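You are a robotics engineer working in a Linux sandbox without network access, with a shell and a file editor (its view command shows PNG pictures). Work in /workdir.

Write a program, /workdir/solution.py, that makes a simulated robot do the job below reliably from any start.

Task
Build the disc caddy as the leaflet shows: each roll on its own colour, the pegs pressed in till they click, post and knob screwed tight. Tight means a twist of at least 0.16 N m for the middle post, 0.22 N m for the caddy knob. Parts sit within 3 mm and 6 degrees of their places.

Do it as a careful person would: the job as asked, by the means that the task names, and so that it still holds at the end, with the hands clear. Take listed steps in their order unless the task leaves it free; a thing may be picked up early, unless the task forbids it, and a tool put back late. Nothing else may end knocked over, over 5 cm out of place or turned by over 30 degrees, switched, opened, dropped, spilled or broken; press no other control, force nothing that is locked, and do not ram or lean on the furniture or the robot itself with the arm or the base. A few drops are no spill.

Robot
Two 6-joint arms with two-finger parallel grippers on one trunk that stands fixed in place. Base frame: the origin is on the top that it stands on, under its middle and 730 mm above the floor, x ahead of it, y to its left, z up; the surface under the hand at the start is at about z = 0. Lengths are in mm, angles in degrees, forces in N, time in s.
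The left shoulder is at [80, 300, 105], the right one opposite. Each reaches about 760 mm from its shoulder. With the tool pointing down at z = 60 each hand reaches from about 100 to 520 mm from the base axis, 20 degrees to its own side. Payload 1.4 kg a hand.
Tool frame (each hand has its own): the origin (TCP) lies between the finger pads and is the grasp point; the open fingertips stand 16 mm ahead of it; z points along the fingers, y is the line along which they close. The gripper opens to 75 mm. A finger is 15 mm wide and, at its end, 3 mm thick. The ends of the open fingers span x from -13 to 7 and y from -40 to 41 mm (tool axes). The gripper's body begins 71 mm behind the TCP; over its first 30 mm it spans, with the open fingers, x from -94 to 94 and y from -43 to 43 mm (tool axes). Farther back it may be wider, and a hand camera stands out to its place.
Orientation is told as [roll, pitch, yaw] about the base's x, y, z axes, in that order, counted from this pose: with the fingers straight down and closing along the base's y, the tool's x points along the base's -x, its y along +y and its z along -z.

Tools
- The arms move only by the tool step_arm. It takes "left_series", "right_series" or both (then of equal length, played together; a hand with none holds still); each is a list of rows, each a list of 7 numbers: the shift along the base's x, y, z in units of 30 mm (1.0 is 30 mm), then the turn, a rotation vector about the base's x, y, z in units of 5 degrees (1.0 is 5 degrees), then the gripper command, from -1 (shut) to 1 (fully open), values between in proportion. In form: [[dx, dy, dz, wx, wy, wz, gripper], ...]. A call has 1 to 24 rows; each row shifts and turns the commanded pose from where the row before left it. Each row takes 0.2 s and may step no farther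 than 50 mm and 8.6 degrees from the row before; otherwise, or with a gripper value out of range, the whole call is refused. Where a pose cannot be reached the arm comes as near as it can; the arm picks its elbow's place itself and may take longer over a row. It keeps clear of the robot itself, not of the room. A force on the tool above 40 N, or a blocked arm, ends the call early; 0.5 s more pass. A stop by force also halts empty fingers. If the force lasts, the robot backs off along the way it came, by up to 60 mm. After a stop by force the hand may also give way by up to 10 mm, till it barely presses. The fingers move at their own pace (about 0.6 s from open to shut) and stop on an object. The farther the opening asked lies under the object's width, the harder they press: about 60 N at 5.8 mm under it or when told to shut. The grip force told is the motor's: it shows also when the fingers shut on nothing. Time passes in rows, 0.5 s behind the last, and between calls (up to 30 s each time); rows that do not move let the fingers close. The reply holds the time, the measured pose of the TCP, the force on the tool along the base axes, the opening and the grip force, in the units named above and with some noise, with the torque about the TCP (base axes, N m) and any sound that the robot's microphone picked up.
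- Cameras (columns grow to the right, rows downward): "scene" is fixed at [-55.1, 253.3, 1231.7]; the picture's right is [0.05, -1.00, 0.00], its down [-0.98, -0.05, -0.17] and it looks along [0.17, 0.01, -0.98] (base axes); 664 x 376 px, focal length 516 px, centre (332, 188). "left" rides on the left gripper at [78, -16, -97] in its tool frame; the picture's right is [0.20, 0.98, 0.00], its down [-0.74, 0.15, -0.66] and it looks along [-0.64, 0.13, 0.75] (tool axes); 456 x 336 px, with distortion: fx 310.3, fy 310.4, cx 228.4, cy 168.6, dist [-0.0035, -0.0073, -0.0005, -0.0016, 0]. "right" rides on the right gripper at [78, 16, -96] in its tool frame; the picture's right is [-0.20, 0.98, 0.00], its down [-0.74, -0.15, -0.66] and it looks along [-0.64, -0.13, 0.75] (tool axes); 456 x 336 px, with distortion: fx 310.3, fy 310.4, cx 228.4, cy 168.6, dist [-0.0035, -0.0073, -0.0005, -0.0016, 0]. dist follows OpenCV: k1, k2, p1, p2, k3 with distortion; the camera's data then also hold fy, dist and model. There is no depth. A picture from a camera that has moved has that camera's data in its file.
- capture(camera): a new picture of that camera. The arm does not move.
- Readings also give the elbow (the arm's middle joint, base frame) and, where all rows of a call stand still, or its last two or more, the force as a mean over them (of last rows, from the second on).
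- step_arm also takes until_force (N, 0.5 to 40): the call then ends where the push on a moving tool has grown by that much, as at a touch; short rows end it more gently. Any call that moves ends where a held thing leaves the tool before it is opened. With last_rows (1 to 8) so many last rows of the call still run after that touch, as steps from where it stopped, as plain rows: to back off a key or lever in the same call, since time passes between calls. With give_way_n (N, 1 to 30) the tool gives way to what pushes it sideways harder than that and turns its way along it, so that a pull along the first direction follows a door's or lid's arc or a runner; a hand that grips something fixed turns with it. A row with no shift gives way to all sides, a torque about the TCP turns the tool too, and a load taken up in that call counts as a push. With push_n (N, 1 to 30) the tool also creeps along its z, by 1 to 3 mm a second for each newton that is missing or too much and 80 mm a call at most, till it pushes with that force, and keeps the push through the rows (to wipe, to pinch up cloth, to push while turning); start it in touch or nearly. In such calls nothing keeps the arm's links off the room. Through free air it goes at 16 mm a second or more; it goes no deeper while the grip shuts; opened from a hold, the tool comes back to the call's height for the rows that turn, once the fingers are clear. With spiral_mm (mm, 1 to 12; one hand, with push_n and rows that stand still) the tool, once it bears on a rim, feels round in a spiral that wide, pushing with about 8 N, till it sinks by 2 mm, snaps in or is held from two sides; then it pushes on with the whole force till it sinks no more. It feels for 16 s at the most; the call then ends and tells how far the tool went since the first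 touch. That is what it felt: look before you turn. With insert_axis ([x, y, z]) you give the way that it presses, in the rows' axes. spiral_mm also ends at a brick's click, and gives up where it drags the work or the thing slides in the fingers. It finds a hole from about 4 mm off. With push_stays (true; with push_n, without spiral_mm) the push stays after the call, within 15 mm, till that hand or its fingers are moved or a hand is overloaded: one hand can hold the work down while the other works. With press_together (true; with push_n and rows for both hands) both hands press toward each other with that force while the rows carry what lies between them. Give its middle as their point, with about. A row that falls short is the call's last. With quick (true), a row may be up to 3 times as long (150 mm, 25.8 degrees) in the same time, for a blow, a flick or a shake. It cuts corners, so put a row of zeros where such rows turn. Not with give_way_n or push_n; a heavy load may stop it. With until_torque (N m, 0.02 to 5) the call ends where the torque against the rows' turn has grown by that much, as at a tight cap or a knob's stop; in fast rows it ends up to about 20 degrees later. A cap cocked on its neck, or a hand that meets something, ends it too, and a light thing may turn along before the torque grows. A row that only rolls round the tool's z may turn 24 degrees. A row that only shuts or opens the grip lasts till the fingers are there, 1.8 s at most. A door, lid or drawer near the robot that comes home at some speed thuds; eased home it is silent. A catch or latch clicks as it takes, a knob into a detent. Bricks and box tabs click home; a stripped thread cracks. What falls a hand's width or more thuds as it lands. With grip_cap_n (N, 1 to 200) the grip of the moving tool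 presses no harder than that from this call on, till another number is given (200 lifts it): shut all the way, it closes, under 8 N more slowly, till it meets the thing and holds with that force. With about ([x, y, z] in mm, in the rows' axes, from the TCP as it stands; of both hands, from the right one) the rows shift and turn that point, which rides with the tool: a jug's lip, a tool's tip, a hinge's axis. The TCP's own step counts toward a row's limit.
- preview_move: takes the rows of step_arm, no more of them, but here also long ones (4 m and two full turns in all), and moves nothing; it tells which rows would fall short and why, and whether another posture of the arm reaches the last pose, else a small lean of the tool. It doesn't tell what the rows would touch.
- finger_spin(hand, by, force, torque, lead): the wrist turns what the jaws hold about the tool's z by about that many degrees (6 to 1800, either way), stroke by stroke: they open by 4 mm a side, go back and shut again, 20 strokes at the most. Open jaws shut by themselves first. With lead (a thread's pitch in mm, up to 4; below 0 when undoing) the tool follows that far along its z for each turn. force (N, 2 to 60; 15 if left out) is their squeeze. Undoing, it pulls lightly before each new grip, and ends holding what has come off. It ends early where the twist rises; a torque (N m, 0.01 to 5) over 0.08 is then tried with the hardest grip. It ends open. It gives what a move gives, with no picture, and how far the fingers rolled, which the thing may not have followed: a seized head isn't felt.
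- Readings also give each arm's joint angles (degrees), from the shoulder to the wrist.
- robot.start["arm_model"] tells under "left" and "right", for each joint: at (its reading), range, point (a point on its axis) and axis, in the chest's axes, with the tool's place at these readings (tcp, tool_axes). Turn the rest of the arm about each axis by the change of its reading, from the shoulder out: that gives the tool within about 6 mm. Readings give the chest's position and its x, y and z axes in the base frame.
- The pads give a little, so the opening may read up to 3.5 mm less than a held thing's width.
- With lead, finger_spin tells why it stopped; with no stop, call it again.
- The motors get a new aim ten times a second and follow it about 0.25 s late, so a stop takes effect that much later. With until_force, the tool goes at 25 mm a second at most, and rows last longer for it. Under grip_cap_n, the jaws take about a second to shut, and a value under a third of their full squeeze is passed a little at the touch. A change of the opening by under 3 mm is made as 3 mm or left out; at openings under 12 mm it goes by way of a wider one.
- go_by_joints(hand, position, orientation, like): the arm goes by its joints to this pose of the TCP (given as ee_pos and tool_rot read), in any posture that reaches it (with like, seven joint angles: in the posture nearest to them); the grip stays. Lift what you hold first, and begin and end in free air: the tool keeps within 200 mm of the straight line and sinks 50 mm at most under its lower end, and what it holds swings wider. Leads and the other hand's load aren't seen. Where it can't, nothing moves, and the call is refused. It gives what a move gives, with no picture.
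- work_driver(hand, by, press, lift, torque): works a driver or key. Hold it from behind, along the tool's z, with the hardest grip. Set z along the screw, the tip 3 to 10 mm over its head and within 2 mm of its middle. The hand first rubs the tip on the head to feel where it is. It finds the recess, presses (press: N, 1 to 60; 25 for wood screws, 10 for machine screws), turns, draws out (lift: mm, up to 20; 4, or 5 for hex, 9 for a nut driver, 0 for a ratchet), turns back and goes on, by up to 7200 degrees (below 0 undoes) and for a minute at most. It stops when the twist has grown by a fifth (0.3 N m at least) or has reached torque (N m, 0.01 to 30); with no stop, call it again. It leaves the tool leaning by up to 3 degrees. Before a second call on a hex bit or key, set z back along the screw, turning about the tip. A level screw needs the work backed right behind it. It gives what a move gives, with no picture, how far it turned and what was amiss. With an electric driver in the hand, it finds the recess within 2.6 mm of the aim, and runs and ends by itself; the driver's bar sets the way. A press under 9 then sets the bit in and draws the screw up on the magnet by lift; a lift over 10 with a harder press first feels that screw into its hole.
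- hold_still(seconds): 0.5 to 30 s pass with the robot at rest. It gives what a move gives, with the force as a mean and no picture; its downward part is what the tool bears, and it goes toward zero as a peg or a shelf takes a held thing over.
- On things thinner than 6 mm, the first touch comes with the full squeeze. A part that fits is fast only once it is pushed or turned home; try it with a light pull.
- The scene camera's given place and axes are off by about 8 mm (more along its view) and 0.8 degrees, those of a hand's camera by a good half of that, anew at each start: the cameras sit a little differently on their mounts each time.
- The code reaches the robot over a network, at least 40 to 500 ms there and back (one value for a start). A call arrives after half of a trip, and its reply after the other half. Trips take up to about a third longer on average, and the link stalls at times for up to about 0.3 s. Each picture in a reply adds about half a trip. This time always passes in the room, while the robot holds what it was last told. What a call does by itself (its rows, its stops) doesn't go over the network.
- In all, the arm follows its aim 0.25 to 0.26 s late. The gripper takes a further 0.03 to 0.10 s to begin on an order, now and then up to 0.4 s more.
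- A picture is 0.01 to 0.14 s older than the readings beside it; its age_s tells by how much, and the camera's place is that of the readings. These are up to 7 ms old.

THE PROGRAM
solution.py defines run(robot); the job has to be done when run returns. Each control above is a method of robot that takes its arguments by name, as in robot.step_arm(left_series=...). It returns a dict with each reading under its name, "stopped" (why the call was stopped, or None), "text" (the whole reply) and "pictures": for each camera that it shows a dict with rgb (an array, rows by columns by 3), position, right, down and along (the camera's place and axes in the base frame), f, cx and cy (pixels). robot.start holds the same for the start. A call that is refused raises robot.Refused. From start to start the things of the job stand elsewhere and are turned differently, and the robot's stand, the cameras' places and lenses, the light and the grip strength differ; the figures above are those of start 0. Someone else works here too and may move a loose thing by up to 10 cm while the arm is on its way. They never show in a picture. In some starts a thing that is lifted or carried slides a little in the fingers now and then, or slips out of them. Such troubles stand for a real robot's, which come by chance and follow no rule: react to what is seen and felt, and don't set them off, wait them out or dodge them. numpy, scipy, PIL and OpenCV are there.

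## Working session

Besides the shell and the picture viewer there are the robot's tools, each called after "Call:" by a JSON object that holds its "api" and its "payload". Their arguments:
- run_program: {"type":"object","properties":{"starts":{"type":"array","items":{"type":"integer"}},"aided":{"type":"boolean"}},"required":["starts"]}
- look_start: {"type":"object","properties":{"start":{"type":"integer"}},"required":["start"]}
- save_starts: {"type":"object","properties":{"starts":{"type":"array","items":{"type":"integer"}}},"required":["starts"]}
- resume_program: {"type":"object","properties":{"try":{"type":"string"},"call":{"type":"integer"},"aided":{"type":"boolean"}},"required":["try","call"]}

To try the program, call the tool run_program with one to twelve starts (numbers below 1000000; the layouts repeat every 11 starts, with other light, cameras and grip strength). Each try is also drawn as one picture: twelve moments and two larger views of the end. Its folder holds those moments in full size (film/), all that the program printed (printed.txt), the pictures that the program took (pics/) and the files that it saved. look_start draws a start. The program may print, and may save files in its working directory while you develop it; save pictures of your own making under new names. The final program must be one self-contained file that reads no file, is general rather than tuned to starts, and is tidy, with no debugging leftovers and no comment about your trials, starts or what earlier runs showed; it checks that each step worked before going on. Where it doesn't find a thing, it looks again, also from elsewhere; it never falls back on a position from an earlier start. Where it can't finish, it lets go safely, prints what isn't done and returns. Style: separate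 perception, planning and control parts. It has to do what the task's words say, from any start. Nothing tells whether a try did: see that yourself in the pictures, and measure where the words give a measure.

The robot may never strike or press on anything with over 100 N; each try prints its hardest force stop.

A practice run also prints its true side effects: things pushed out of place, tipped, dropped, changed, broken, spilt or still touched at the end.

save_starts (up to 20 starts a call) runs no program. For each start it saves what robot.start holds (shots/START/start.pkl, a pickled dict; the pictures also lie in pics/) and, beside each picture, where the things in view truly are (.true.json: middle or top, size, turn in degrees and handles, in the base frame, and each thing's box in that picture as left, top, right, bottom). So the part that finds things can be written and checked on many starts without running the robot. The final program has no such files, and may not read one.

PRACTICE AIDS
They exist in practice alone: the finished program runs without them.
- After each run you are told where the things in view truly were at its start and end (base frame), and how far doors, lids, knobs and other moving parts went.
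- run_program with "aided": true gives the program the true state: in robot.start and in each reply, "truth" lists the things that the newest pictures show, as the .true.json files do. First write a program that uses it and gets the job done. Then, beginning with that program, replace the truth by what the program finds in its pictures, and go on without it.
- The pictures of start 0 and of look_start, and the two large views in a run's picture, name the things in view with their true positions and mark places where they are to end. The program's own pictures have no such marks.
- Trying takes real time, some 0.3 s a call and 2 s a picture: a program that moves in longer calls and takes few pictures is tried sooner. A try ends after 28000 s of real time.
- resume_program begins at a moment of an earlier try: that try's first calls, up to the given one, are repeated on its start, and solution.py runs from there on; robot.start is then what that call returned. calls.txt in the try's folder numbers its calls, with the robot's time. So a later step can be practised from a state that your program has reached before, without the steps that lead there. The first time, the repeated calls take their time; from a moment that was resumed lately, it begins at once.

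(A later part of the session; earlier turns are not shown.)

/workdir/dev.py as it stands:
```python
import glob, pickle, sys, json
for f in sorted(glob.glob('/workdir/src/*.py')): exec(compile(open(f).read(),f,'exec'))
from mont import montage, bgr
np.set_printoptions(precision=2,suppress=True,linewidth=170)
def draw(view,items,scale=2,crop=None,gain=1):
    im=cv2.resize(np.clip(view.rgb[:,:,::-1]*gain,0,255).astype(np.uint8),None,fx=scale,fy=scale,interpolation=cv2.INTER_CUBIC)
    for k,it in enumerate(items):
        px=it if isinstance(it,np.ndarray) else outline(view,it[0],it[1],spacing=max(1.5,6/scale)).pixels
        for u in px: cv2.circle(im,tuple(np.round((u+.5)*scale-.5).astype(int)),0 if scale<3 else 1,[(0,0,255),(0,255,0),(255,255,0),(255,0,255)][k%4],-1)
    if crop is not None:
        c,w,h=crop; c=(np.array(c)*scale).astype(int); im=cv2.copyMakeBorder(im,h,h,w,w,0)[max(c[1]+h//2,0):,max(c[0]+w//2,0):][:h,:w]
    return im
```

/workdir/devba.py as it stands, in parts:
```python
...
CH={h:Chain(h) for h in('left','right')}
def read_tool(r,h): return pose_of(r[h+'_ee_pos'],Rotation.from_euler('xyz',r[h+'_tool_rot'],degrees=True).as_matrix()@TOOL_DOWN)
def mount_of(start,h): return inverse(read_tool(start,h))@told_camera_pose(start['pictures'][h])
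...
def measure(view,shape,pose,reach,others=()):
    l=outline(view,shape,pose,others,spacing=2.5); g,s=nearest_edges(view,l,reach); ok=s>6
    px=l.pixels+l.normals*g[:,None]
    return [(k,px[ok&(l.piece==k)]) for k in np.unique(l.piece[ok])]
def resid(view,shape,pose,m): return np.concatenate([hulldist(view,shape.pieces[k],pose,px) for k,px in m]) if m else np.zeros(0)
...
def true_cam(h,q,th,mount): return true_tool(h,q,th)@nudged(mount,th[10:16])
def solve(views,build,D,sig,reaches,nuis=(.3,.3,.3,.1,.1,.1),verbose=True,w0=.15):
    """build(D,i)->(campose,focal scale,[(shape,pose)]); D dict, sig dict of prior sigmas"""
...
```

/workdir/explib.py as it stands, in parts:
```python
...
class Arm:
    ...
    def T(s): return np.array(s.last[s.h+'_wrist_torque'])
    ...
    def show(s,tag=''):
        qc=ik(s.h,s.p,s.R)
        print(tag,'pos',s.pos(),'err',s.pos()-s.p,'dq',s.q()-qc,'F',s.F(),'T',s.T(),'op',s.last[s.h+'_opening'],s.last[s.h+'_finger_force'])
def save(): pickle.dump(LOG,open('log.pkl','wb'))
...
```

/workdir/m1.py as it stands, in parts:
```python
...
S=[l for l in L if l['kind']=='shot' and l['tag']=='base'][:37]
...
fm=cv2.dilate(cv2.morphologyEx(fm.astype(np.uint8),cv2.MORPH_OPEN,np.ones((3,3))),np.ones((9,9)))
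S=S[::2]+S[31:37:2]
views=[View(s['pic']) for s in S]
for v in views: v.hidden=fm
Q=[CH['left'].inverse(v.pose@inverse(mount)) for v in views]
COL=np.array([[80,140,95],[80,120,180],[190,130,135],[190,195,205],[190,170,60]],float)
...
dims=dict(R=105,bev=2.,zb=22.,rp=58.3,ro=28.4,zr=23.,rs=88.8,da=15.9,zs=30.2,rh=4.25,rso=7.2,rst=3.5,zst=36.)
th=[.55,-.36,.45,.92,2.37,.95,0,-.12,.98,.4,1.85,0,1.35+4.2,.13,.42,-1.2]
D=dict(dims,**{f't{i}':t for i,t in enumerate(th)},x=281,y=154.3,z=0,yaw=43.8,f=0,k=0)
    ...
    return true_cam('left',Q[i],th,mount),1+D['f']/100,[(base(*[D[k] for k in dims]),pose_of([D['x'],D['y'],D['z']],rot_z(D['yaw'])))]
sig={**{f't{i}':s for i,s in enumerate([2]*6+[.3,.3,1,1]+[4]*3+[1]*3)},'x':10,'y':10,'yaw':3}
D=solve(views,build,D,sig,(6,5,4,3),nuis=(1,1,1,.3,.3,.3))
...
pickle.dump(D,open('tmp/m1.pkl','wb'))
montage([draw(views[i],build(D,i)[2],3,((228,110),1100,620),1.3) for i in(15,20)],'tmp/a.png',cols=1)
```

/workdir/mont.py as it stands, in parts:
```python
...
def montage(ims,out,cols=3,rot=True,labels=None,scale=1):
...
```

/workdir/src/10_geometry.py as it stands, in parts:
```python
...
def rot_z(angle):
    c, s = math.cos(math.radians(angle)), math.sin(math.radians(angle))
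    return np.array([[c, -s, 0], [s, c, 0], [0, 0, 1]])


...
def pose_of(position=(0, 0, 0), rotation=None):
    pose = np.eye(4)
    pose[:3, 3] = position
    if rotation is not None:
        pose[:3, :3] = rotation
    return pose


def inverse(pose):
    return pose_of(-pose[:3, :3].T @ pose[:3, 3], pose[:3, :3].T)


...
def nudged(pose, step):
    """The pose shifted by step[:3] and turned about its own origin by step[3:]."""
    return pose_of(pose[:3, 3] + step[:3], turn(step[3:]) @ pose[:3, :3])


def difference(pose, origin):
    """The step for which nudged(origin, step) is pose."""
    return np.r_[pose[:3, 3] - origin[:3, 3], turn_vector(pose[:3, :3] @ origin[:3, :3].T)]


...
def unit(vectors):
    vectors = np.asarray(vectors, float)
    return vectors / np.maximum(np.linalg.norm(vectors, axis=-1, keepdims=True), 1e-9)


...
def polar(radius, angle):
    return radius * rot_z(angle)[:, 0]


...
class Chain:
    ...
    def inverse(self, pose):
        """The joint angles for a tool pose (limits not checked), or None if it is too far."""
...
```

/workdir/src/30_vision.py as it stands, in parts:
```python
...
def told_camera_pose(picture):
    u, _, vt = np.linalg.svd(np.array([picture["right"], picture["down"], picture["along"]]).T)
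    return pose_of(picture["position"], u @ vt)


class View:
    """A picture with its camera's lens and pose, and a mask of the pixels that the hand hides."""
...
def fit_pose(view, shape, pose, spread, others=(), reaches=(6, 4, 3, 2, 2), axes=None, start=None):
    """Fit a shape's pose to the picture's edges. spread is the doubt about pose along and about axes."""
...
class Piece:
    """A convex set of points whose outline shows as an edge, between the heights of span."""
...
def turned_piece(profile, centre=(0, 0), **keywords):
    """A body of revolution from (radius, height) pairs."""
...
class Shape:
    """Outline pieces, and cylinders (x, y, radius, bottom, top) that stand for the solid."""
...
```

View /workdir/tmp/a.png

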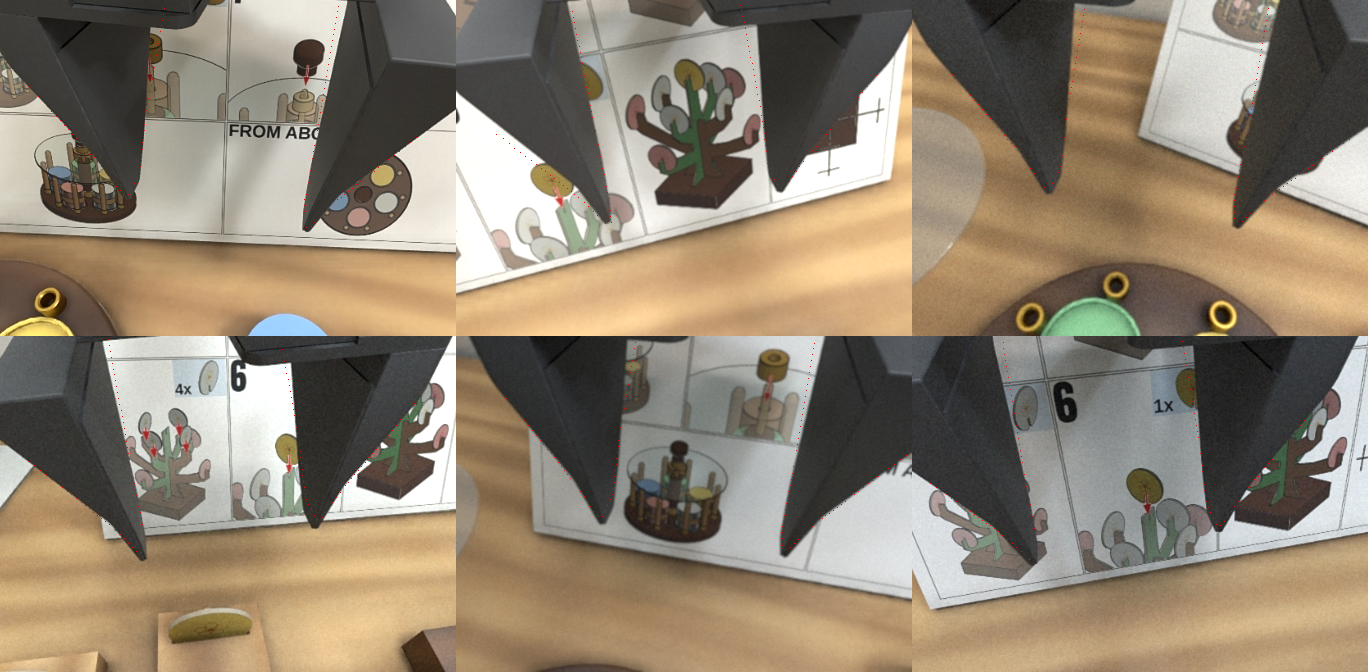

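```bash
cd /workdir && cat > t1.py <<'E'
exec(open('/workdir/devba.py').read())
st=pickle.load(open('shots/8/start.pkl','rb')); mount=mount_of(st,'left')
L=pickle.load(open('runs/004_start8/log.pkl','rb'))
for l in [l for l in L if l['kind']=='shot' and l['cam']=='left'][::3]:
    m=inverse(read_tool(l['r'],'left'))@told_camera_pose(l['pic'])
    print(difference(m,mount), np.array(l['r']['left_joint angles'])[[0,1,3,4,5,6]], l['pic'].get('age_s'))
print({k:v for k,v in l['pic'].items() if k!='rgb'})
print(l['r']['left_ee_pos'],l['r']['left_tool_rot'])
for s in range(0,20,2):
    st=pickle.load(open(f'shots/{s}/start.pkl','rb')); print(difference(mount_of(st,'left'),mount),st['pictures']['left']['f'],st['pictures']['left']['cx'],st['pictures']['left']['rgb'].shape)
E
python t1.py
```

```text
[-1.04  2.03  0.51  0.01  0.16  0.05] [  25.3   -2.2  101.1   81.7   82.3 -106.1] 0.033
[-1.14  0.42  0.24 -0.05  0.04 -0.02] [ 36.1 -10.8 109.   74.2  90.7  -5.7] 0.036
[ 0.52  0.04 -0.32  0.    0.03 -0.05] [41.   2.1 97.  82.2 97.6 89.1] 0.039
[ 0.04 -0.2   0.09 -0.01  0.04 -0.09] [ 23.7   8.8 102.4  72.6  83.9  42.8] 0.031
[-1.28  0.69 -0.06 -0.09  0.12 -0.01] [ 39.5  13.5  97.   76.5  92.  -31.5] 0.034
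[-0.63  2.12 -0.35 -0.02  0.17 -0.04] [  46.2   -7.3  118.8   67.    96.8 -115.2] 0.037
[ 0.51  0.46  0.23  0.03 -0.   -0.02] [25.   1.6 97.5 81.7 83.2 73. ] 0.05
[ 0.39  0.46  0.39 -0.03  0.08 -0.08] [  8.6   8.5 108.5  71.1  69.1  56.3] 0.053
[-1.15  1.87 -0.39 -0.07  0.13 -0.04] [ 58.1   9.6 107.5  74.2 108.9 -70.8] 0.047
[-1.09  1.06  0.02 -0.01  0.13 -0.06] [ 34.5  -3.9 114.1  63.8  84.7 -51.9] 0.038
[ 0.71  0.28 -0.16  0.07 -0.01 -0.02] [ 34.1   1.  109.   70.2  97.8  81.9] 0.029
[-0.93 -0.05  0.57 -0.01  0.02  0.02] [ 39.2 -32.4 127.8  61.9  93.6  -3.2] 0.042
[-0.79  0.03  0.05 -0.03  0.15 -0.04] [ 32.7   8.6 100.9  70.4  89.8   2.4] 0.042
[-0.65  0.18 -0.18 -0.08  0.06 -0.01] [ 32.7   9.1 100.6  70.4  89.8   2.4] 0.025
[-0.68 -0.1  -0.22 -0.08  0.03 -0.03] [ 32.5   9.3 100.2  70.4  89.8   2.4] 0.031
[ 0.84  0.36 -0.13  0.03  0.03 -0.01] [-44.4 -15.3 119.7  68.3  91.6   3.7] 0.043
[ 0.26  0.23  0.12 -0.05  0.02  0.01] [-20.   22.3  84.9  64.7  89.6 -11.7] 0.042
{'position': array([311.1, 399.3, 173.8]), 'right': array([-0.34,  0.94, -0.01]), 'down': array([0.61, 0.23, 0.76]), 'along': array([ 0.71,  0.25, -0.65]), 'f': 310.3, 'cx': 228.4, 'cy': 168.6, 'fy': 310.4, 'dist': array([-0.  , -0.01, -0.  , -0.  ,  0.  ]), 'model': 'radial', 'age_s': 0.042}
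[398.5, 431.4, 90.0] [1.2, -7.9, 8.3]
[-0.36  2.13 -0.01 -0.01  0.05 -0.17] 310.3 228.4 (336, 456, 3)
[-0.57  0.33  0.19  0.09  0.15 -0.07] 310.3 228.4 (336, 456, 3)
[-1.04  2.17 -0.22 -0.03  0.09  0.1 ] 310.3 228.4 (336, 456, 3)
[-0.07  2.37  0.32  0.01 -0.01 -0.17] 310.3 228.4 (336, 456, 3)
[0. 0. 0. 0. 0. 0.] 310.3 228.4 (336, 456, 3)
[-0.43 -0.27 -0.03 -0.04  0.19 -0.  ] 310.3 228.4 (336, 456, 3)
[-1.03  0.57  0.19  0.1   0.08 -0.08] 310.3 228.4 (336, 456, 3)
[ 0.59  2.5   0.08 -0.12  0.04 -0.02] 310.3 228.4 (336, 456, 3)
[ 0.27  0.27  0.01  0.04  0.11 -0.12] 310.3 228.4 (336, 456, 3)
[ 0.83  0.93  0.11  0.03  0.09 -0.06] 310.3 228.4 (336, 456, 3)
```

```bash
cd /workdir && cat > m2.py <<'E'
exec(open('/workdir/devba.py').read())
import functools
@functools.lru_cache(2000)
def fingers(w,z0,xh0,xl0,t0,g0,z1,xh1,xl1,t1,g1,z2,xh2,xl2,t2,g2,zk,xk):
    P=[]
    for s in(-1,1):
        lv=[[[xh,s*(w/2+g),z],[xh,s*(w/2+t),z],[xl,s*(w/2+g),z]] for z,xh,xl,t,g in((z0,xh0,xl0,t0,g0),(z1,xh1,xl1,t1,g1),(z2,xh2,xl2,t2,g2))]
        c=unit([1,.9,.7])
        P+=[Piece(np.array(lv[0]+lv[1]+[[xk,s*(w/2+g0),zk]]),c,(z1+1,99)),Piece(np.array(lv[1]+lv[2]),c,(z2+1,z1-1))]
    return Shape(P,[])
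dims=dict(z0=16.,xh0=7.,xl0=-6.,t0=2.3,g0=0.,z1=-3.,xh1=7.,xl1=-22.,t1=7.,g1=.3,z2=-28.,xh2=7.,xl2=-42.,t2=17.,g2=1.,zk=8.,xk=-14.)
views=[];info=[];M={}
ST=[pickle.load(open(f'shots/{s}/start.pkl','rb')) for s in range(20)]
for h in('left','right'):
    m0=mount_of(ST[0],h); M[h]=nudged(m0,np.mean([difference(mount_of(st,h),m0) for st in ST],0)); print(M[h])
for s,st in enumerate(ST):
    for h in('left','right'):
        f=fit_pose(View(st['pictures'][h],M[h]),fingers(75,*dims.values()),np.eye(4),[4,4,4,.3,.3,.3],reaches=(20,14,10,6,4,3))
        views.append(View(st['pictures'][h])); info.append((h,75,f'{h[0]}{s}_',difference(inverse(f.pose)@M[h],M[h])))
for l in pickle.load(open('runs/005_start8/log.pkl','rb')):
    if l['kind']=='shot' and l['tag']=='fing':
        h=l['cam']; w=l['r'][h+'_opening']
        if w>10: views.append(View(l['pic'])); info.append((h,w,f'{h[0]}8_',None)); 
D=dict(dims); sig={}
for h,w,k,d in info:
    if d is not None:
        for j in range(6): D[k+str(j)]=d[j]
# simple joint gauss-newton with sparse structure
names=list(dims); keys=sorted({k for _,_,k,_ in info}); X={k:np.array([D[k+str(j)] for j in range(6)]) for k in keys}; D=dict(dims)
for reach in (10,8,6,5,4,3,3,2,2,2,2,2):
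    n=len(names); H=np.zeros((n+6*len(keys),)*2); b=np.zeros(len(H)); R=[]
    for v,(h,w,k,_) in zip(views,info):
        v.pose=nudged(M[h],X[k]); sh=fingers(w,*D.values()); m=measure(v,sh,np.eye(4),reach)
        def f(DD,x): v.pose=nudged(M[h],x); return resid(v,fingers(w,*DD.values()),np.eye(4),m)
        r=f(D,X[k]); R.append(r)
        J=np.array([(f(dict(D,**{a:D[a]+.02}),X[k])-r)/.02 for a in names]+[(f(D,X[k]+e*.02)-r)/.02 for e in np.eye(6)]).T
        wt=1.5/(1+(r/(reach/4))**2); i=keys.index(k); ix=np.r_[:n,n+6*i:n+6*i+6]
        H[np.ix_(ix,ix)]+=J.T@(J*wt[:,None]); b[ix]-=J.T@(wt*r)
    pr=np.r_[[.01 if a=='z2' else 4. for a in names],np.tile([3,3,3,.3,.3,.3],len(keys))]**-2.; cur=np.r_[[D[a]-dims[a] for a in names],np.ravel([X[k] for k in keys])]
    x=np.linalg.solve(H+np.diag(pr),b-pr*cur)
    for a,d in zip(names,x): D[a]+=d
    for k,d in zip(keys,x[n:].reshape(-1,6)): X[k]=X[k]+d
print({a:round(float(D[a]),2) for a in names},np.median(abs(np.concatenate(R))))
A=np.array(list(X.values())); print(A.mean(0),A.std(0),abs(A).max(0),X['l8_'],X['r8_'])
ims=[]
for i in(0,1,43,13):
    h,w,k,_=info[i]; views[i].pose=nudged(M[h],X[k]); ims.append(draw(views[i],[(fingers(w,*D.values()),np.eye(4))],2,((228,190),740,380),gain=1.3))
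montage(ims,'tmp/a.png',cols=2)
E
time python m2.py
```

```text
[[  0.2   -0.74  -0.64  78.28]
 [  0.98   0.15   0.13 -16.27]
 [  0.    -0.66   0.75 -95.98]
 [  0.     0.     0.     1.  ]]
[[ -0.2   -0.74  -0.64  78.17]
 [  0.98  -0.15  -0.13  16.27]
 [ -0.    -0.66   0.75 -96.81]
 [  0.     0.     0.     1.  ]]
{'z0': 16.23, 'xh0': 6.38, 'xl0': -4.5, 't0': 2.91, 'g0': 0.09, 'z1': -10.84, 'xh1': 6.49, 'xl1': -29.34, 't1': 7.62, 'g1': 0.96, 'z2': -28.0, 'xh2': 6.56, 'xl2': -45.16, 't2': 14.7, 'g2': 2.09, 'zk': 2.94, 'xk': -16.63} 0.07985805537808233
[ 0.63  0.34  0.29 -0.09  0.01 -0.02] [4.12 2.95 4.67 0.26 0.23 0.19] [10.01  6.22 11.65  0.76  0.64  0.44] [1.76 3.39 3.16 0.12 0.54 0.39] [ 3.79  4.47  0.24 -0.11  0.28  0.1 ]
real	0m8.162s
user	0m7.938s
sys	0m0.262s
```

View /workdir/tmp/a.png

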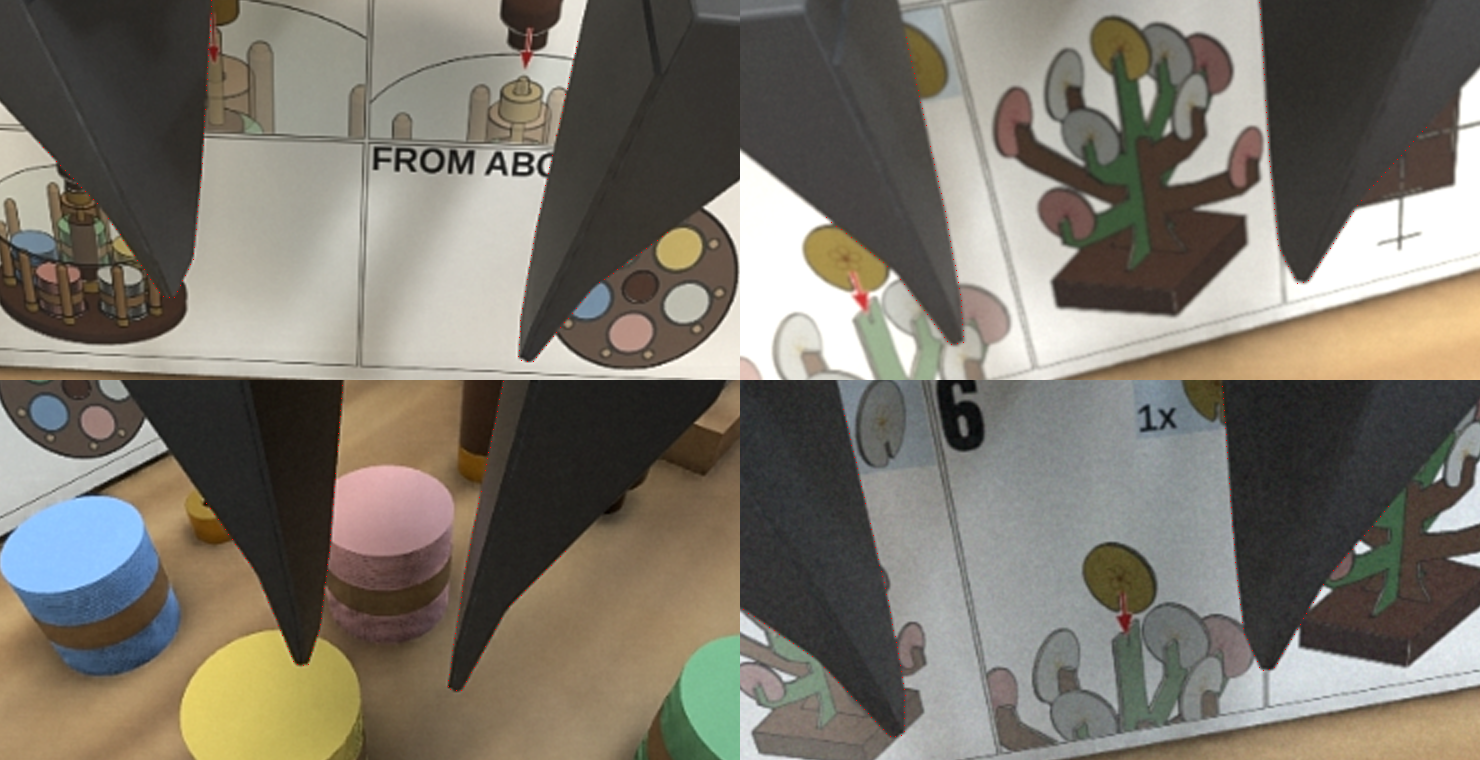

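```bash
cd /workdir && python - <<'E'
s=open('m1.py').read()
s=s.replace("mount=mount_of(st,'left')","mount=pose_of([78.28,-16.27,-95.98],mount_of(st,'left')[:3,:3])")
s=s.replace("Q=[CH['left'].inverse(v.pose@inverse(mount)) for v in views]","Q=[CH['left'].inverse(read_tool(s['r'],'left')) for s in S]")
s=s.replace("th=[.55,-.36,.45,.92,2.37,.95,0,-.12,.98,.4,1.85,0,1.35+4.2,.13,.42,-1.2]","th=[.55,-.36,.45,.92,2.37,2.3,0,0,.98,.4,1.76,3.39,3.16,.12,.54,.39]")
s=s.replace("[2]*6+[.3,.3,1,1]+[4]*3+[1]*3)},'x':10","[2]*6+[.3,.3,1,1]+[.7]*3+[.25]*3)},'z':5,'x':10")
s=s.replace("S=S[::2]+S[31:37:2]","")
s=s.replace("montage([draw","np.save('tmp/N.npy',solve.N)\nfor q,n,s in zip(Q,solve.N,S): print(q,n,np.sign(CH['left'].inverse(pose_of(s['cp'],s['cR']))-q).astype(int))\nmontage([draw")
open('m1.py','w').write(s)
E
time python m1.py
```

```text
t0=2.05(0.07) t1=-1.79(0.08) t2=0.58(0.06) t3=1.12(0.08) t4=2.70(0.04) t5=4.58(0.15) t6=0.02(0.01) t7=0.09(0.00) t8=1.21(0.15) t9=1.49(0.28) t10=2.93(0.18) t11=7.57(0.29) t12=0.89(0.50) t13=0.42(0.04) t14=0.54(0.05) t15=2.18(0.12) z=5.69(0.63) x=272.60(0.31) y=153.46(0.33) yaw=42.72(0.14) | med 0.455 nuis [1.08 1.45 1.44 0.29 0.37 0.24]
t0=3.03(0.07) t1=-1.36(0.06) t2=0.39(0.06) t3=0.14(0.06) t4=2.40(0.02) t5=5.97(0.11) t6=0.09(0.01) t7=0.16(0.00) t8=1.11(0.07) t9=0.27(0.12) t10=1.50(0.19) t11=11.49(0.23) t12=-0.64(0.40) t13=0.23(0.02) t14=0.69(0.02) t15=3.91(0.11) z=4.70(0.41) x=271.84(0.24) y=147.05(0.29) yaw=41.27(0.09) R=106.59(0.19) bev=10.40(0.14) rp=57.73(0.10) ro=28.20(0.05) zr=22.52(0.04) rs=87.95(0.16) da=15.93(0.01) zs=30.21(0.04) rh=4.83(0.02) rso=6.94(0.02) rst=3.85(0.04) zst=30.99(0.13) f=0.26(0.08) | med 0.142 nuis [0.39 0.42 0.25 0.09 0.09 0.13]
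[  25.23   -2.19  101.07   81.8    82.28 -106.11] [-0.12 -0.35 -0.21 -0.11 -0.   -0.12] [ 1 -1  1  1 -1 -1]
[ 26.98  -7.24 105.66  78.27  82.71 -74.72] [ 0.04  0.38  0.15 -0.07 -0.02  0.1 ] [ 1 -1  1 -1  1  1]
[ 30.77 -10.69 108.43  75.49  85.58 -40.79] [ 0.04  0.15  0.1  -0.03 -0.07  0.1 ] [ 1 -1  1 -1  1  1]
[ 36.11 -10.78 108.93  74.24  90.75  -5.64] [ 0.18  0.07  0.11 -0.   -0.09  0.06] [-1 -1 -1 -1  1  1]
[ 39.76  -7.93 106.28  75.41  94.9   27.89] [ 0.07 -0.03 -0.03  0.06 -0.    0.09] [ 1 -1  1  1  1  1]
[ 41.46  -3.07 101.79  78.6   97.36  59.69] [0.14 0.17 0.07 0.06 0.01 0.07] [ 1  1 -1  1  1  1]
[41.01  2.06 97.04 82.16 97.62 89.08] [-0.53 -0.13  0.07  0.05  0.09 -0.07] [-1  1 -1  1  1  1]
[ 20.59  -5.33 116.93  66.33  83.74  98.76] [ 0.51 -0.19  0.4  -0.04 -0.02 -0.19] [-1 -1  1 -1 -1  1]
[ 20.42   1.96 109.85  69.06  83.05  68.87] [ 0.21  0.15  0.13 -0.03 -0.05 -0.1 ] [ 1  1 -1  1 -1  1]
[ 23.71   8.83 102.32  72.64  83.92  42.72] [ 0.79  0.52 -0.34 -0.03 -0.09  0.19] [ 1  1 -1  1  1 -1]
[28.45 13.58 96.67 75.89 86.19 17.35] [ 0.27  0.43 -0.04 -0.01 -0.09  0.18] [ 1  1 -1  1  1 -1]
[33.9  14.74 95.21 76.92 89.06 -7.25] [ 0.03  0.14 -0.34  0.05 -0.01  0.16] [ 1  1 -1  1  1 -1]
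[ 39.5   13.49  96.96  76.56  91.97 -31.46] [-0.24  0.25 -0.35  0.06 -0.03  0.13] [ 1 -1  1 -1  1 -1]
[ 44.16   8.24 103.33  73.62  94.86 -56.81] [-0.31 -0.04 -0.31  0.03 -0.04  0.12] [ 1 -1  1 -1  1 -1]
[ 46.74   0.79 111.15  70.31  96.61 -84.34] [-0.02  0.08 -0.01  0.1   0.06  0.16] [ 1 -1  1 -1  1 -1]
[  46.25   -7.22  118.8    66.98   96.83 -115.14] [-0.14 -0.9   0.21 -0.14 -0.01 -0.09] [-1 -1  1 -1  1 -1]
[ 42.59  -1.38 100.32  82.42  96.79 -89.46] [-0.36 -0.69 -0.17 -0.1   0.03 -0.15] [-1  1 -1  1  1  1]
[27.21  6.79 91.95 84.86 84.4  45.12] [-0.24  0.12 -0.16  0.09  0.03 -0.12] [-1 -1  1  1 -1  1]
[24.98  1.68 97.42 81.74 83.15 73.  ] [-0.38  0.3  -0.01  0.1   0.1  -0.15] [-1 -1  1 -1 -1  1]
[ 24.65  -4.13 103.01  78.4   83.44 102.88] [-0.04 -0.11  0.29 -0.03  0.05 -0.11] [-1 -1  1 -1  1  1]
[  6.22  -8.07 124.64  60.64  68.34  85.18] [ 0.91 -0.2   0.76 -0.03  0.03 -0.19] [-1  1  1  1 -1 -1]
[  8.66   8.44 108.54  71.06  69.11  56.32] [ 0.74  0.66  0.12  0.01 -0.09  0.14] [ 1  1 -1  1  1 -1]
[15.47 21.67 91.98 81.99 74.18 32.3 ] [-0.56  0.81  0.07  0.1   0.05  0.06] [ 1  1 -1  1  1 -1]
[ 51.31  21.37  91.91  83.54 103.1  -47.77] [-0.68  0.91  0.1   0.19  0.02  0.23] [ 1  1  1  1  1 -1]
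[ 58.1    9.65 107.51  74.2  108.91 -70.76] [-0.12  0.44 -0.26  0.09 -0.04  0.19] [ 1 -1  1 -1  1 -1]
[  60.54   -6.9   123.74   64.01  111.62 -100.19] [ 0.47 -0.05  0.05  0.13 -0.    0.14] [ 1 -1  1 -1  1 -1]
[ 33.07  -2.84 112.99  69.34  82.23 -98.79] [ 0.12 -0.84  0.05 -0.15 -0.05 -0.15] [-1  1 -1  1 -1  1]
[ 34.5   -3.89 114.04  63.81  84.68 -51.91] [ 0.29 -0.08  0.01 -0.06 -0.07  0.1 ] [-1 -1  1  1  1  1]
[ 35.19  -3.72 113.78  62.14  90.38  -6.75] [ 0.42 -0.14 -0.   -0.04 -0.1   0.03] [ 1  1 -1 -1  1  1]
[ 35.07  -1.45 111.63  64.17  95.77  37.67] [ 0.49 -0.29  0.11 -0.01 -0.05 -0.03] [-1  1 -1  1  1  1]
[ 34.07   1.04 108.91  70.24  97.81  81.87] [-0.32 -0.41  0.18  0.03 -0.03 -0.17] [-1  1 -1  1  1  1]
[ 58.34  -4.91 108.35  75.82 112.73  77.  ] [ 0.13 -0.16 -0.11  0.15 -0.01  0.15] [ 1 -1  1  1  1 -1]
[ 55.19 -21.42 121.3   66.73 109.25  41.5 ] [-0.14 -0.95  0.41  0.03 -0.21 -0.2 ] [-1 -1  1  1 -1 -1]
[ 39.1  -32.3  127.67  62.    93.56  -3.24] [-0.49  0.15 -0.34  0.13  0.21 -0.1 ] [-1 -1  1  1 -1  1]
[ 18.79 -28.52 125.8   64.75  75.17 -50.33] [-0.67  0.11 -0.52  0.16  0.32 -0.13] [-1  1 -1  1 -1 -1]
[  8.99 -13.16 115.12  74.29  67.51 -91.82] [ 0.39  0.15  0.11 -0.17 -0.04 -0.06] [ 1  1 -1  1 -1  1]
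[ 32.71   8.62 100.93  70.34  89.8    2.41] [0.06 0.38 0.15 0.11 0.02 0.07] [ 1  1 -1  1  1  1]
real	0m40.496s
user	1m0.457s
sys	0m0.301s
```

```bash
cd /workdir && cat > m1.py <<'E'
exec(open('/workdir/devba.py').read())
import functools
st=pickle.load(open('shots/8/start.pkl','rb')); mount=pose_of([78.28,-16.27,-95.98],mount_of(st,'left')[:3,:3])
L=pickle.load(open('runs/004_start8/log.pkl','rb'))
S=[l for l in L if l['kind']=='shot' and l['tag']=='base'][:37]
a=np.array([s['pic']['rgb'] for s in S]).astype(np.float32)
fm=(np.percentile(a[...,0]-a[...,2],75,axis=0)<8)&(np.percentile(a.mean(3),75,axis=0)<90)
fm=cv2.dilate(cv2.morphologyEx(fm.astype(np.uint8),cv2.MORPH_OPEN,np.ones((3,3))),np.ones((9,9)))
views=[View(s['pic']) for s in S]
for v in views: v.hidden=fm
Q=[CH['left'].inverse(read_tool(s['r'],'left')) for s in S]
SG=[np.sign(CH['left'].inverse(pose_of(s['cp'],s['cR']))-q) for s,q in zip(S,Q)]
COL=np.array([[80,140,95],[80,120,180],[190,130,135],[190,195,205],[190,170,60]],float)
@functools.lru_cache(200)
def base(R,zb,rp,ro,zr,zr0,rs,da,zs,rh,rso,rst,zst):
    P=[turned_piece([(R,0),(R,zb)],contrast=unit([1,.8,.4]),span=(zb-3,99))]; C=[]
    for k in range(5):
        P.append(turned_piece([(ro,zr0),(ro,zr)],polar(rp,72*k),contrast=unit([60,45,45]-COL[k])))
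        for s in(-1,1):
            c=polar(rs,72*k+s*da); C.append((c[0],c[1],rso,zb,zs))
            P.append(turned_piece([(rh,zs)],c,contrast=unit([1,.8,.1])))
            P.append(turned_piece([(rso,zs)],c,contrast=unit([-.7,-.7,.5])))
    P.append(turned_piece([(rst,zr0),(rst,zst)],contrast=unit([-.7,-.7,.5])))
    return Shape(P,C)
dims=dict(R=105,zb=23.,rp=58.,ro=28.4,zr=27.,zr0=24.,rs=88.,da=15.9,zs=35.,rh=4.7,rso=7.,rst=3.9,zst=36.)
th=[.55,-.36,.45,.92,2.37,2.3,0,0,.98,.4,1.76,3.39,3.16,.12,.54,.39]
D=dict(dims,**{f't{i}':t for i,t in enumerate(th)},x=281,y=154.3,z=0,yaw=43.8,f=0,b0=0,b5=0,b4=0)
def build(D,i):
    th=np.array([D[f't{j}'] for j in range(16)])
    return true_cam('left',Q[i]+SG[i]*[D['b0'],0,0,0,D['b4'],D['b5']],th,mount),1+D['f']/100,[(base(*[D[k] for k in dims]),pose_of([D['x'],D['y'],D['z']],rot_z(D['yaw'])))]
sig={**{f't{i}':s for i,s in enumerate([2]*6+[.3,.3,1,1]+[1]*3+[.25]*2)},'x':10,'y':10,'yaw':3,'b0':.3,'b4':.3,'b5':.3}
del sig['t0'],sig['t12']
D=solve(views,build,D,sig,(6,5,4,3),nuis=(1,1,1,.3,.3,.3))
sig.update({k:3 for k in dims if k!='zst'}); sig['z']=3
D=solve(views,build,D,sig,(3,3,2.5,2,2,2,2))
pickle.dump(D,open('tmp/m1.pkl','wb'))
montage([draw(views[i],build(D,i)[2],3,((228,110),1100,620),1.3) for i in(22,33)],'tmp/a.png',cols=1)
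E
time python m1.py
```

```text
t1=-2.24(0.07) t2=0.80(0.06) t3=0.89(0.05) t4=2.90(0.05) t5=3.54(0.13) t6=0.01(0.01) t7=0.22(0.00) t8=2.07(0.15) t9=2.56(0.29) t10=3.15(0.18) t11=4.48(0.20) t13=0.57(0.04) t14=0.27(0.05) x=274.89(0.25) y=161.22(0.20) yaw=44.97(0.13) b0=0.16(0.03) b4=0.30(0.05) b5=-0.00(0.04) | med 0.594 nuis [1.77 1.97 1.82 0.58 0.57 0.4 ]
t1=-2.09(0.06) t2=0.72(0.06) t3=-0.10(0.06) t4=2.50(0.02) t5=2.51(0.07) t6=0.07(0.01) t7=0.30(0.00) t8=1.68(0.07) t9=1.72(0.14) t10=-0.94(0.16) t11=4.30(0.08) t13=0.38(0.02) t14=0.91(0.03) x=275.52(0.16) y=158.76(0.12) yaw=43.82(0.07) b0=-0.01(0.01) b4=0.10(0.02) b5=-0.03(0.02) R=103.81(0.14) zb=22.41(0.15) rp=57.00(0.08) ro=27.85(0.04) zr=27.84(0.14) zr0=27.39(0.14) rs=86.79(0.11) da=15.93(0.01) zs=35.66(0.14) rh=4.86(0.01) rso=6.83(0.01) rst=3.87(0.04) z=-3.29(0.39) | med 0.17 nuis [0.46 0.51 0.61 0.16 0.14 0.13]
real	0m33.227s
user	0m52.572s
sys	0m0.336s
```

View /workdir/tmp/a.png

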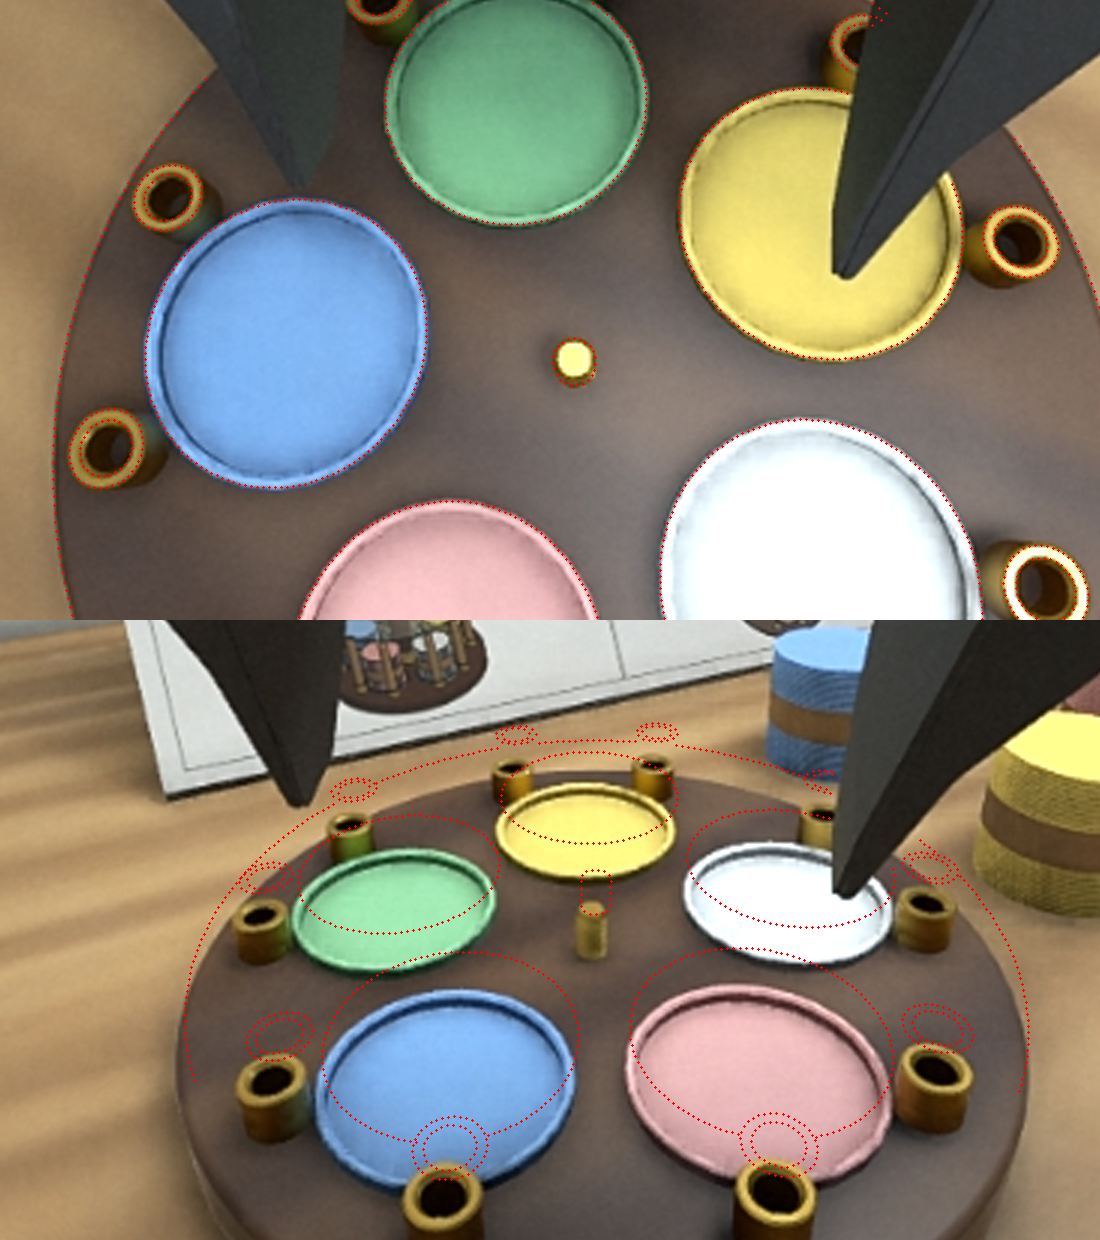

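```bash
cd /workdir && cat > m1.py <<'E'
exec(open('/workdir/devba.py').read())
import functools
st=pickle.load(open('shots/8/start.pkl','rb')); mount=pose_of([78.28,-16.27,-95.98],mount_of(st,'left')[:3,:3])
L=pickle.load(open('runs/004_start8/log.pkl','rb'))
S=[l for l in L if l['kind']=='shot' and l['tag']=='base'][:37]
a=np.array([s['pic']['rgb'] for s in S]).astype(np.float32)
fm=(np.percentile(a[...,0]-a[...,2],75,axis=0)<8)&(np.percentile(a.mean(3),75,axis=0)<90)
fm=cv2.dilate(cv2.morphologyEx(fm.astype(np.uint8),cv2.MORPH_OPEN,np.ones((3,3))),np.ones((9,9)))
views=[View(s['pic']) for s in S]
for v in views: v.hidden=fm
Q=[CH['left'].inverse(read_tool(s['r'],'left')) for s in S]
SG=[np.sign(CH['left'].inverse(pose_of(s['cp'],s['cR']))-q) for s,q in zip(S,Q)]
COL=np.array([[80,140,95],[80,120,180],[190,130,135],[190,195,205],[190,170,60]],float)
@functools.lru_cache(200)
def base(R,zb,rp,ro,zr,zr0,rs,da,zs,rh,rso,rst,zst):
    P=[turned_piece([(R,0),(R,zb)],contrast=unit([1,.8,.4]),span=(zb-3,99))]; C=[]
    for k in range(5):
        P.append(turned_piece([(ro,zr0),(ro,zr)],polar(rp,72*k),contrast=unit([60,45,45]-COL[k])))
        for s in(-1,1):
            c=polar(rs,72*k+s*da); C.append((c[0],c[1],rso,zb,zs))
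            P.append(turned_piece([(rh,zs)],c,contrast=unit([1,.8,.1])))
            P.append(turned_piece([(rso,zs),(rso,22)],c,contrast=unit([-.7,-.7,.5])))
    P.append(turned_piece([(rst,22),(rst,zst)],contrast=unit([-.7,-.7,.5])))
    return Shape(P,C)
dims=dict(R=105,zb=21.,rp=58.,ro=28.4,zr=26.,zr0=24.,rs=88.,da=15.9,zs=34.,rh=4.7,rso=7.,rst=3.9,zst=36.)
sh=base(*dims.values())
th=np.array([.55,-.36,.45,.92,2.37,2.3,0,0,.98,.4,1.76,3.39,3.16,.12,.54,.39]); B=np.array([281,154.3,0,43.8])
def bp(B): return pose_of(B[:3],rot_z(B[3]))
def posefit(seen,th,B,back=True):
    th0=np.r_[np.zeros(10),1.76,3.39,3.16,.12,.54,.39]; sg=np.r_[[2.5]*6,.3,.3,1,1,[.7]*3,[.25]*3]
    def res(x):
        r=[difference(true_cam('left',q+s*x[20:26],x[:16],mount)@p,bp(x[16:20]))/[.5,.5,.5,.15,.15,.15] for q,s,p in zip(Q,SG,seen)]
        return np.r_[np.ravel(r),(x[:16]-th0)/sg,x[18]/3,x[20:26]/(.3 if back else .001)]
    o=least_squares(res,np.r_[th,B,np.zeros(6)],loss='soft_l1'); r=o.fun[:6*len(Q)].reshape(-1,6)*[.5,.5,.5,.15,.15,.15]
    print(o.x,'\n rms',r.std(0),'max',abs(r).max(0)); return o.x[:16],o.x[16:20]
for it in range(2):
    seen=[]
    for v,q in zip(views,Q):
        v.pose=true_cam('left',q,th,mount)
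        f=fit_pose(v,sh,bp(B),[10,10,10,3,3,3],reaches=(20,14,10,6,4,3,2,2)); seen.append(inverse(v.pose)@f.pose); print(round(f.support,2),end=' ')
    th,B=posefit(seen,th,B)
# dims with free cameras
D=dict(dims)
def build(D,i): return inverse(seen[i]),1,[(base(*[D[k] for k in dims]),np.eye(4))]
D=solve(views,build,D,{k:3 for k in dims if k not in('rs','zst')},(3,3,2.5,2,2,2),nuis=(3,3,3,1,1,1))
seen=[inverse(v.pose) for v in views]
for sc in(.99,1,1.01):
    print(sc);posefit([pose_of(p[:3,3]*sc,p[:3,:3]) for p in seen],th,B)
th,B=posefit(seen,th,B,False)
pickle.dump((D,th,B,mount),open('tmp/m1.pkl','wb'))
montage([draw(views[i],build(D,i)[2],3,((228,110),1100,620),1.3) for i in(24,33)],'tmp/a.png',cols=1)
E
time python m1.py
```

```text
0.76 0.78 0.78 0.79 0.74 0.76 0.75 0.8 0.79 0.79 0.82 0.82 0.82 0.85 0.84 0.81 0.87 0.88 0.86 0.86 0.85 0.83 0.82 0.85 0.84 0.84 0.71 0.67 0.71 0.69 0.7 0.64 0.65 0.65 0.63 0.64 0.77 [ -0.15  -0.39  -0.64   0.7    2.35   2.25   0.04   0.12   0.67   0.18   1.1    3.6    2.63   0.17   0.59   0.33 282.5  157.18   0.6   44.3   -0.09  -0.01   0.01  -0.
  -0.    -0.05] 
 rms [0.41 0.43 0.18 0.07 0.09 0.1 ] max [0.86 1.02 0.35 0.19 0.18 0.3 ]
0.76 0.78 0.78 0.79 0.74 0.76 0.75 0.8 0.79 0.79 0.82 0.82 0.82 0.85 0.84 0.81 0.87 0.88 0.86 0.86 0.85 0.83 0.82 0.85 0.84 0.85 0.71 0.68 0.71 0.69 0.7 0.64 0.65 0.65 0.63 0.64 0.77 [ -0.15  -0.39  -0.64   0.7    2.35   2.25   0.04   0.12   0.67   0.18   1.1    3.6    2.63   0.17   0.59   0.33 282.5  157.18   0.6   44.3   -0.09  -0.01   0.01  -0.
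  -0.    -0.05] 
 rms [0.41 0.43 0.18 0.07 0.09 0.1 ] max [0.86 1.02 0.35 0.19 0.18 0.3 ]
R=105.25(0.03) zb=21.15(0.07) rp=57.79(0.01) ro=28.24(0.01) zr=26.64(0.06) zr0=26.20(0.06) da=15.92(0.01) zs=34.87(0.06) rh=5.07(0.01) rso=6.75(0.01) rst=3.43(0.03) | med 0.111 nuis [0.39 0.29 0.13 0.06 0.08 0.03]
0.99
[ -0.18  -0.65  -0.16   0.55   2.35   2.24   0.04   0.1    0.61   0.13  -0.45   3.75   3.52   0.18   0.67   0.3  281.64 157.93   0.58  44.35  -0.09  -0.03  -0.01  -0.01
  -0.01  -0.04] 
 rms [0.44 0.48 0.32 0.06 0.09 0.1 ] max [1.01 1.18 0.64 0.13 0.2  0.32]
1
[ -0.12  -0.45  -0.59   0.69   2.35   2.26   0.04   0.12   0.69   0.23   0.64   3.65   2.74   0.18   0.68   0.32 282.26 157.18  -0.17  44.29  -0.1   -0.01   0.    -0.01
  -0.01  -0.04] 
 rms [0.42 0.45 0.16 0.06 0.08 0.1 ] max [0.96 1.14 0.34 0.15 0.18 0.32]
1.01
[ -0.1   -0.32  -0.68   0.8    2.35   2.27   0.04   0.1    0.78   0.27   1.69   3.53   1.35   0.18   0.69   0.34 282.68 156.77  -0.43  44.27  -0.1    0.     0.01  -0.01
  -0.01  -0.04] 
 rms [0.42 0.43 0.19 0.06 0.08 0.1 ] max [0.92 1.06 0.44 0.15 0.17 0.32]
[  0.03  -0.46  -0.33   0.65   2.34   2.22   0.04   0.09   0.74   0.2    0.73   3.7    2.76   0.19   0.68   0.31 281.77 156.59  -0.34  44.11  -0.    -0.     0.    -0.
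   0.    -0.  ] 
 rms [0.45 0.56 0.17 0.06 0.08 0.15] max [1.22 1.47 0.35 0.13 0.16 0.25]
real	0m28.955s
user	0m26.557s
sys	0m0.273s
```

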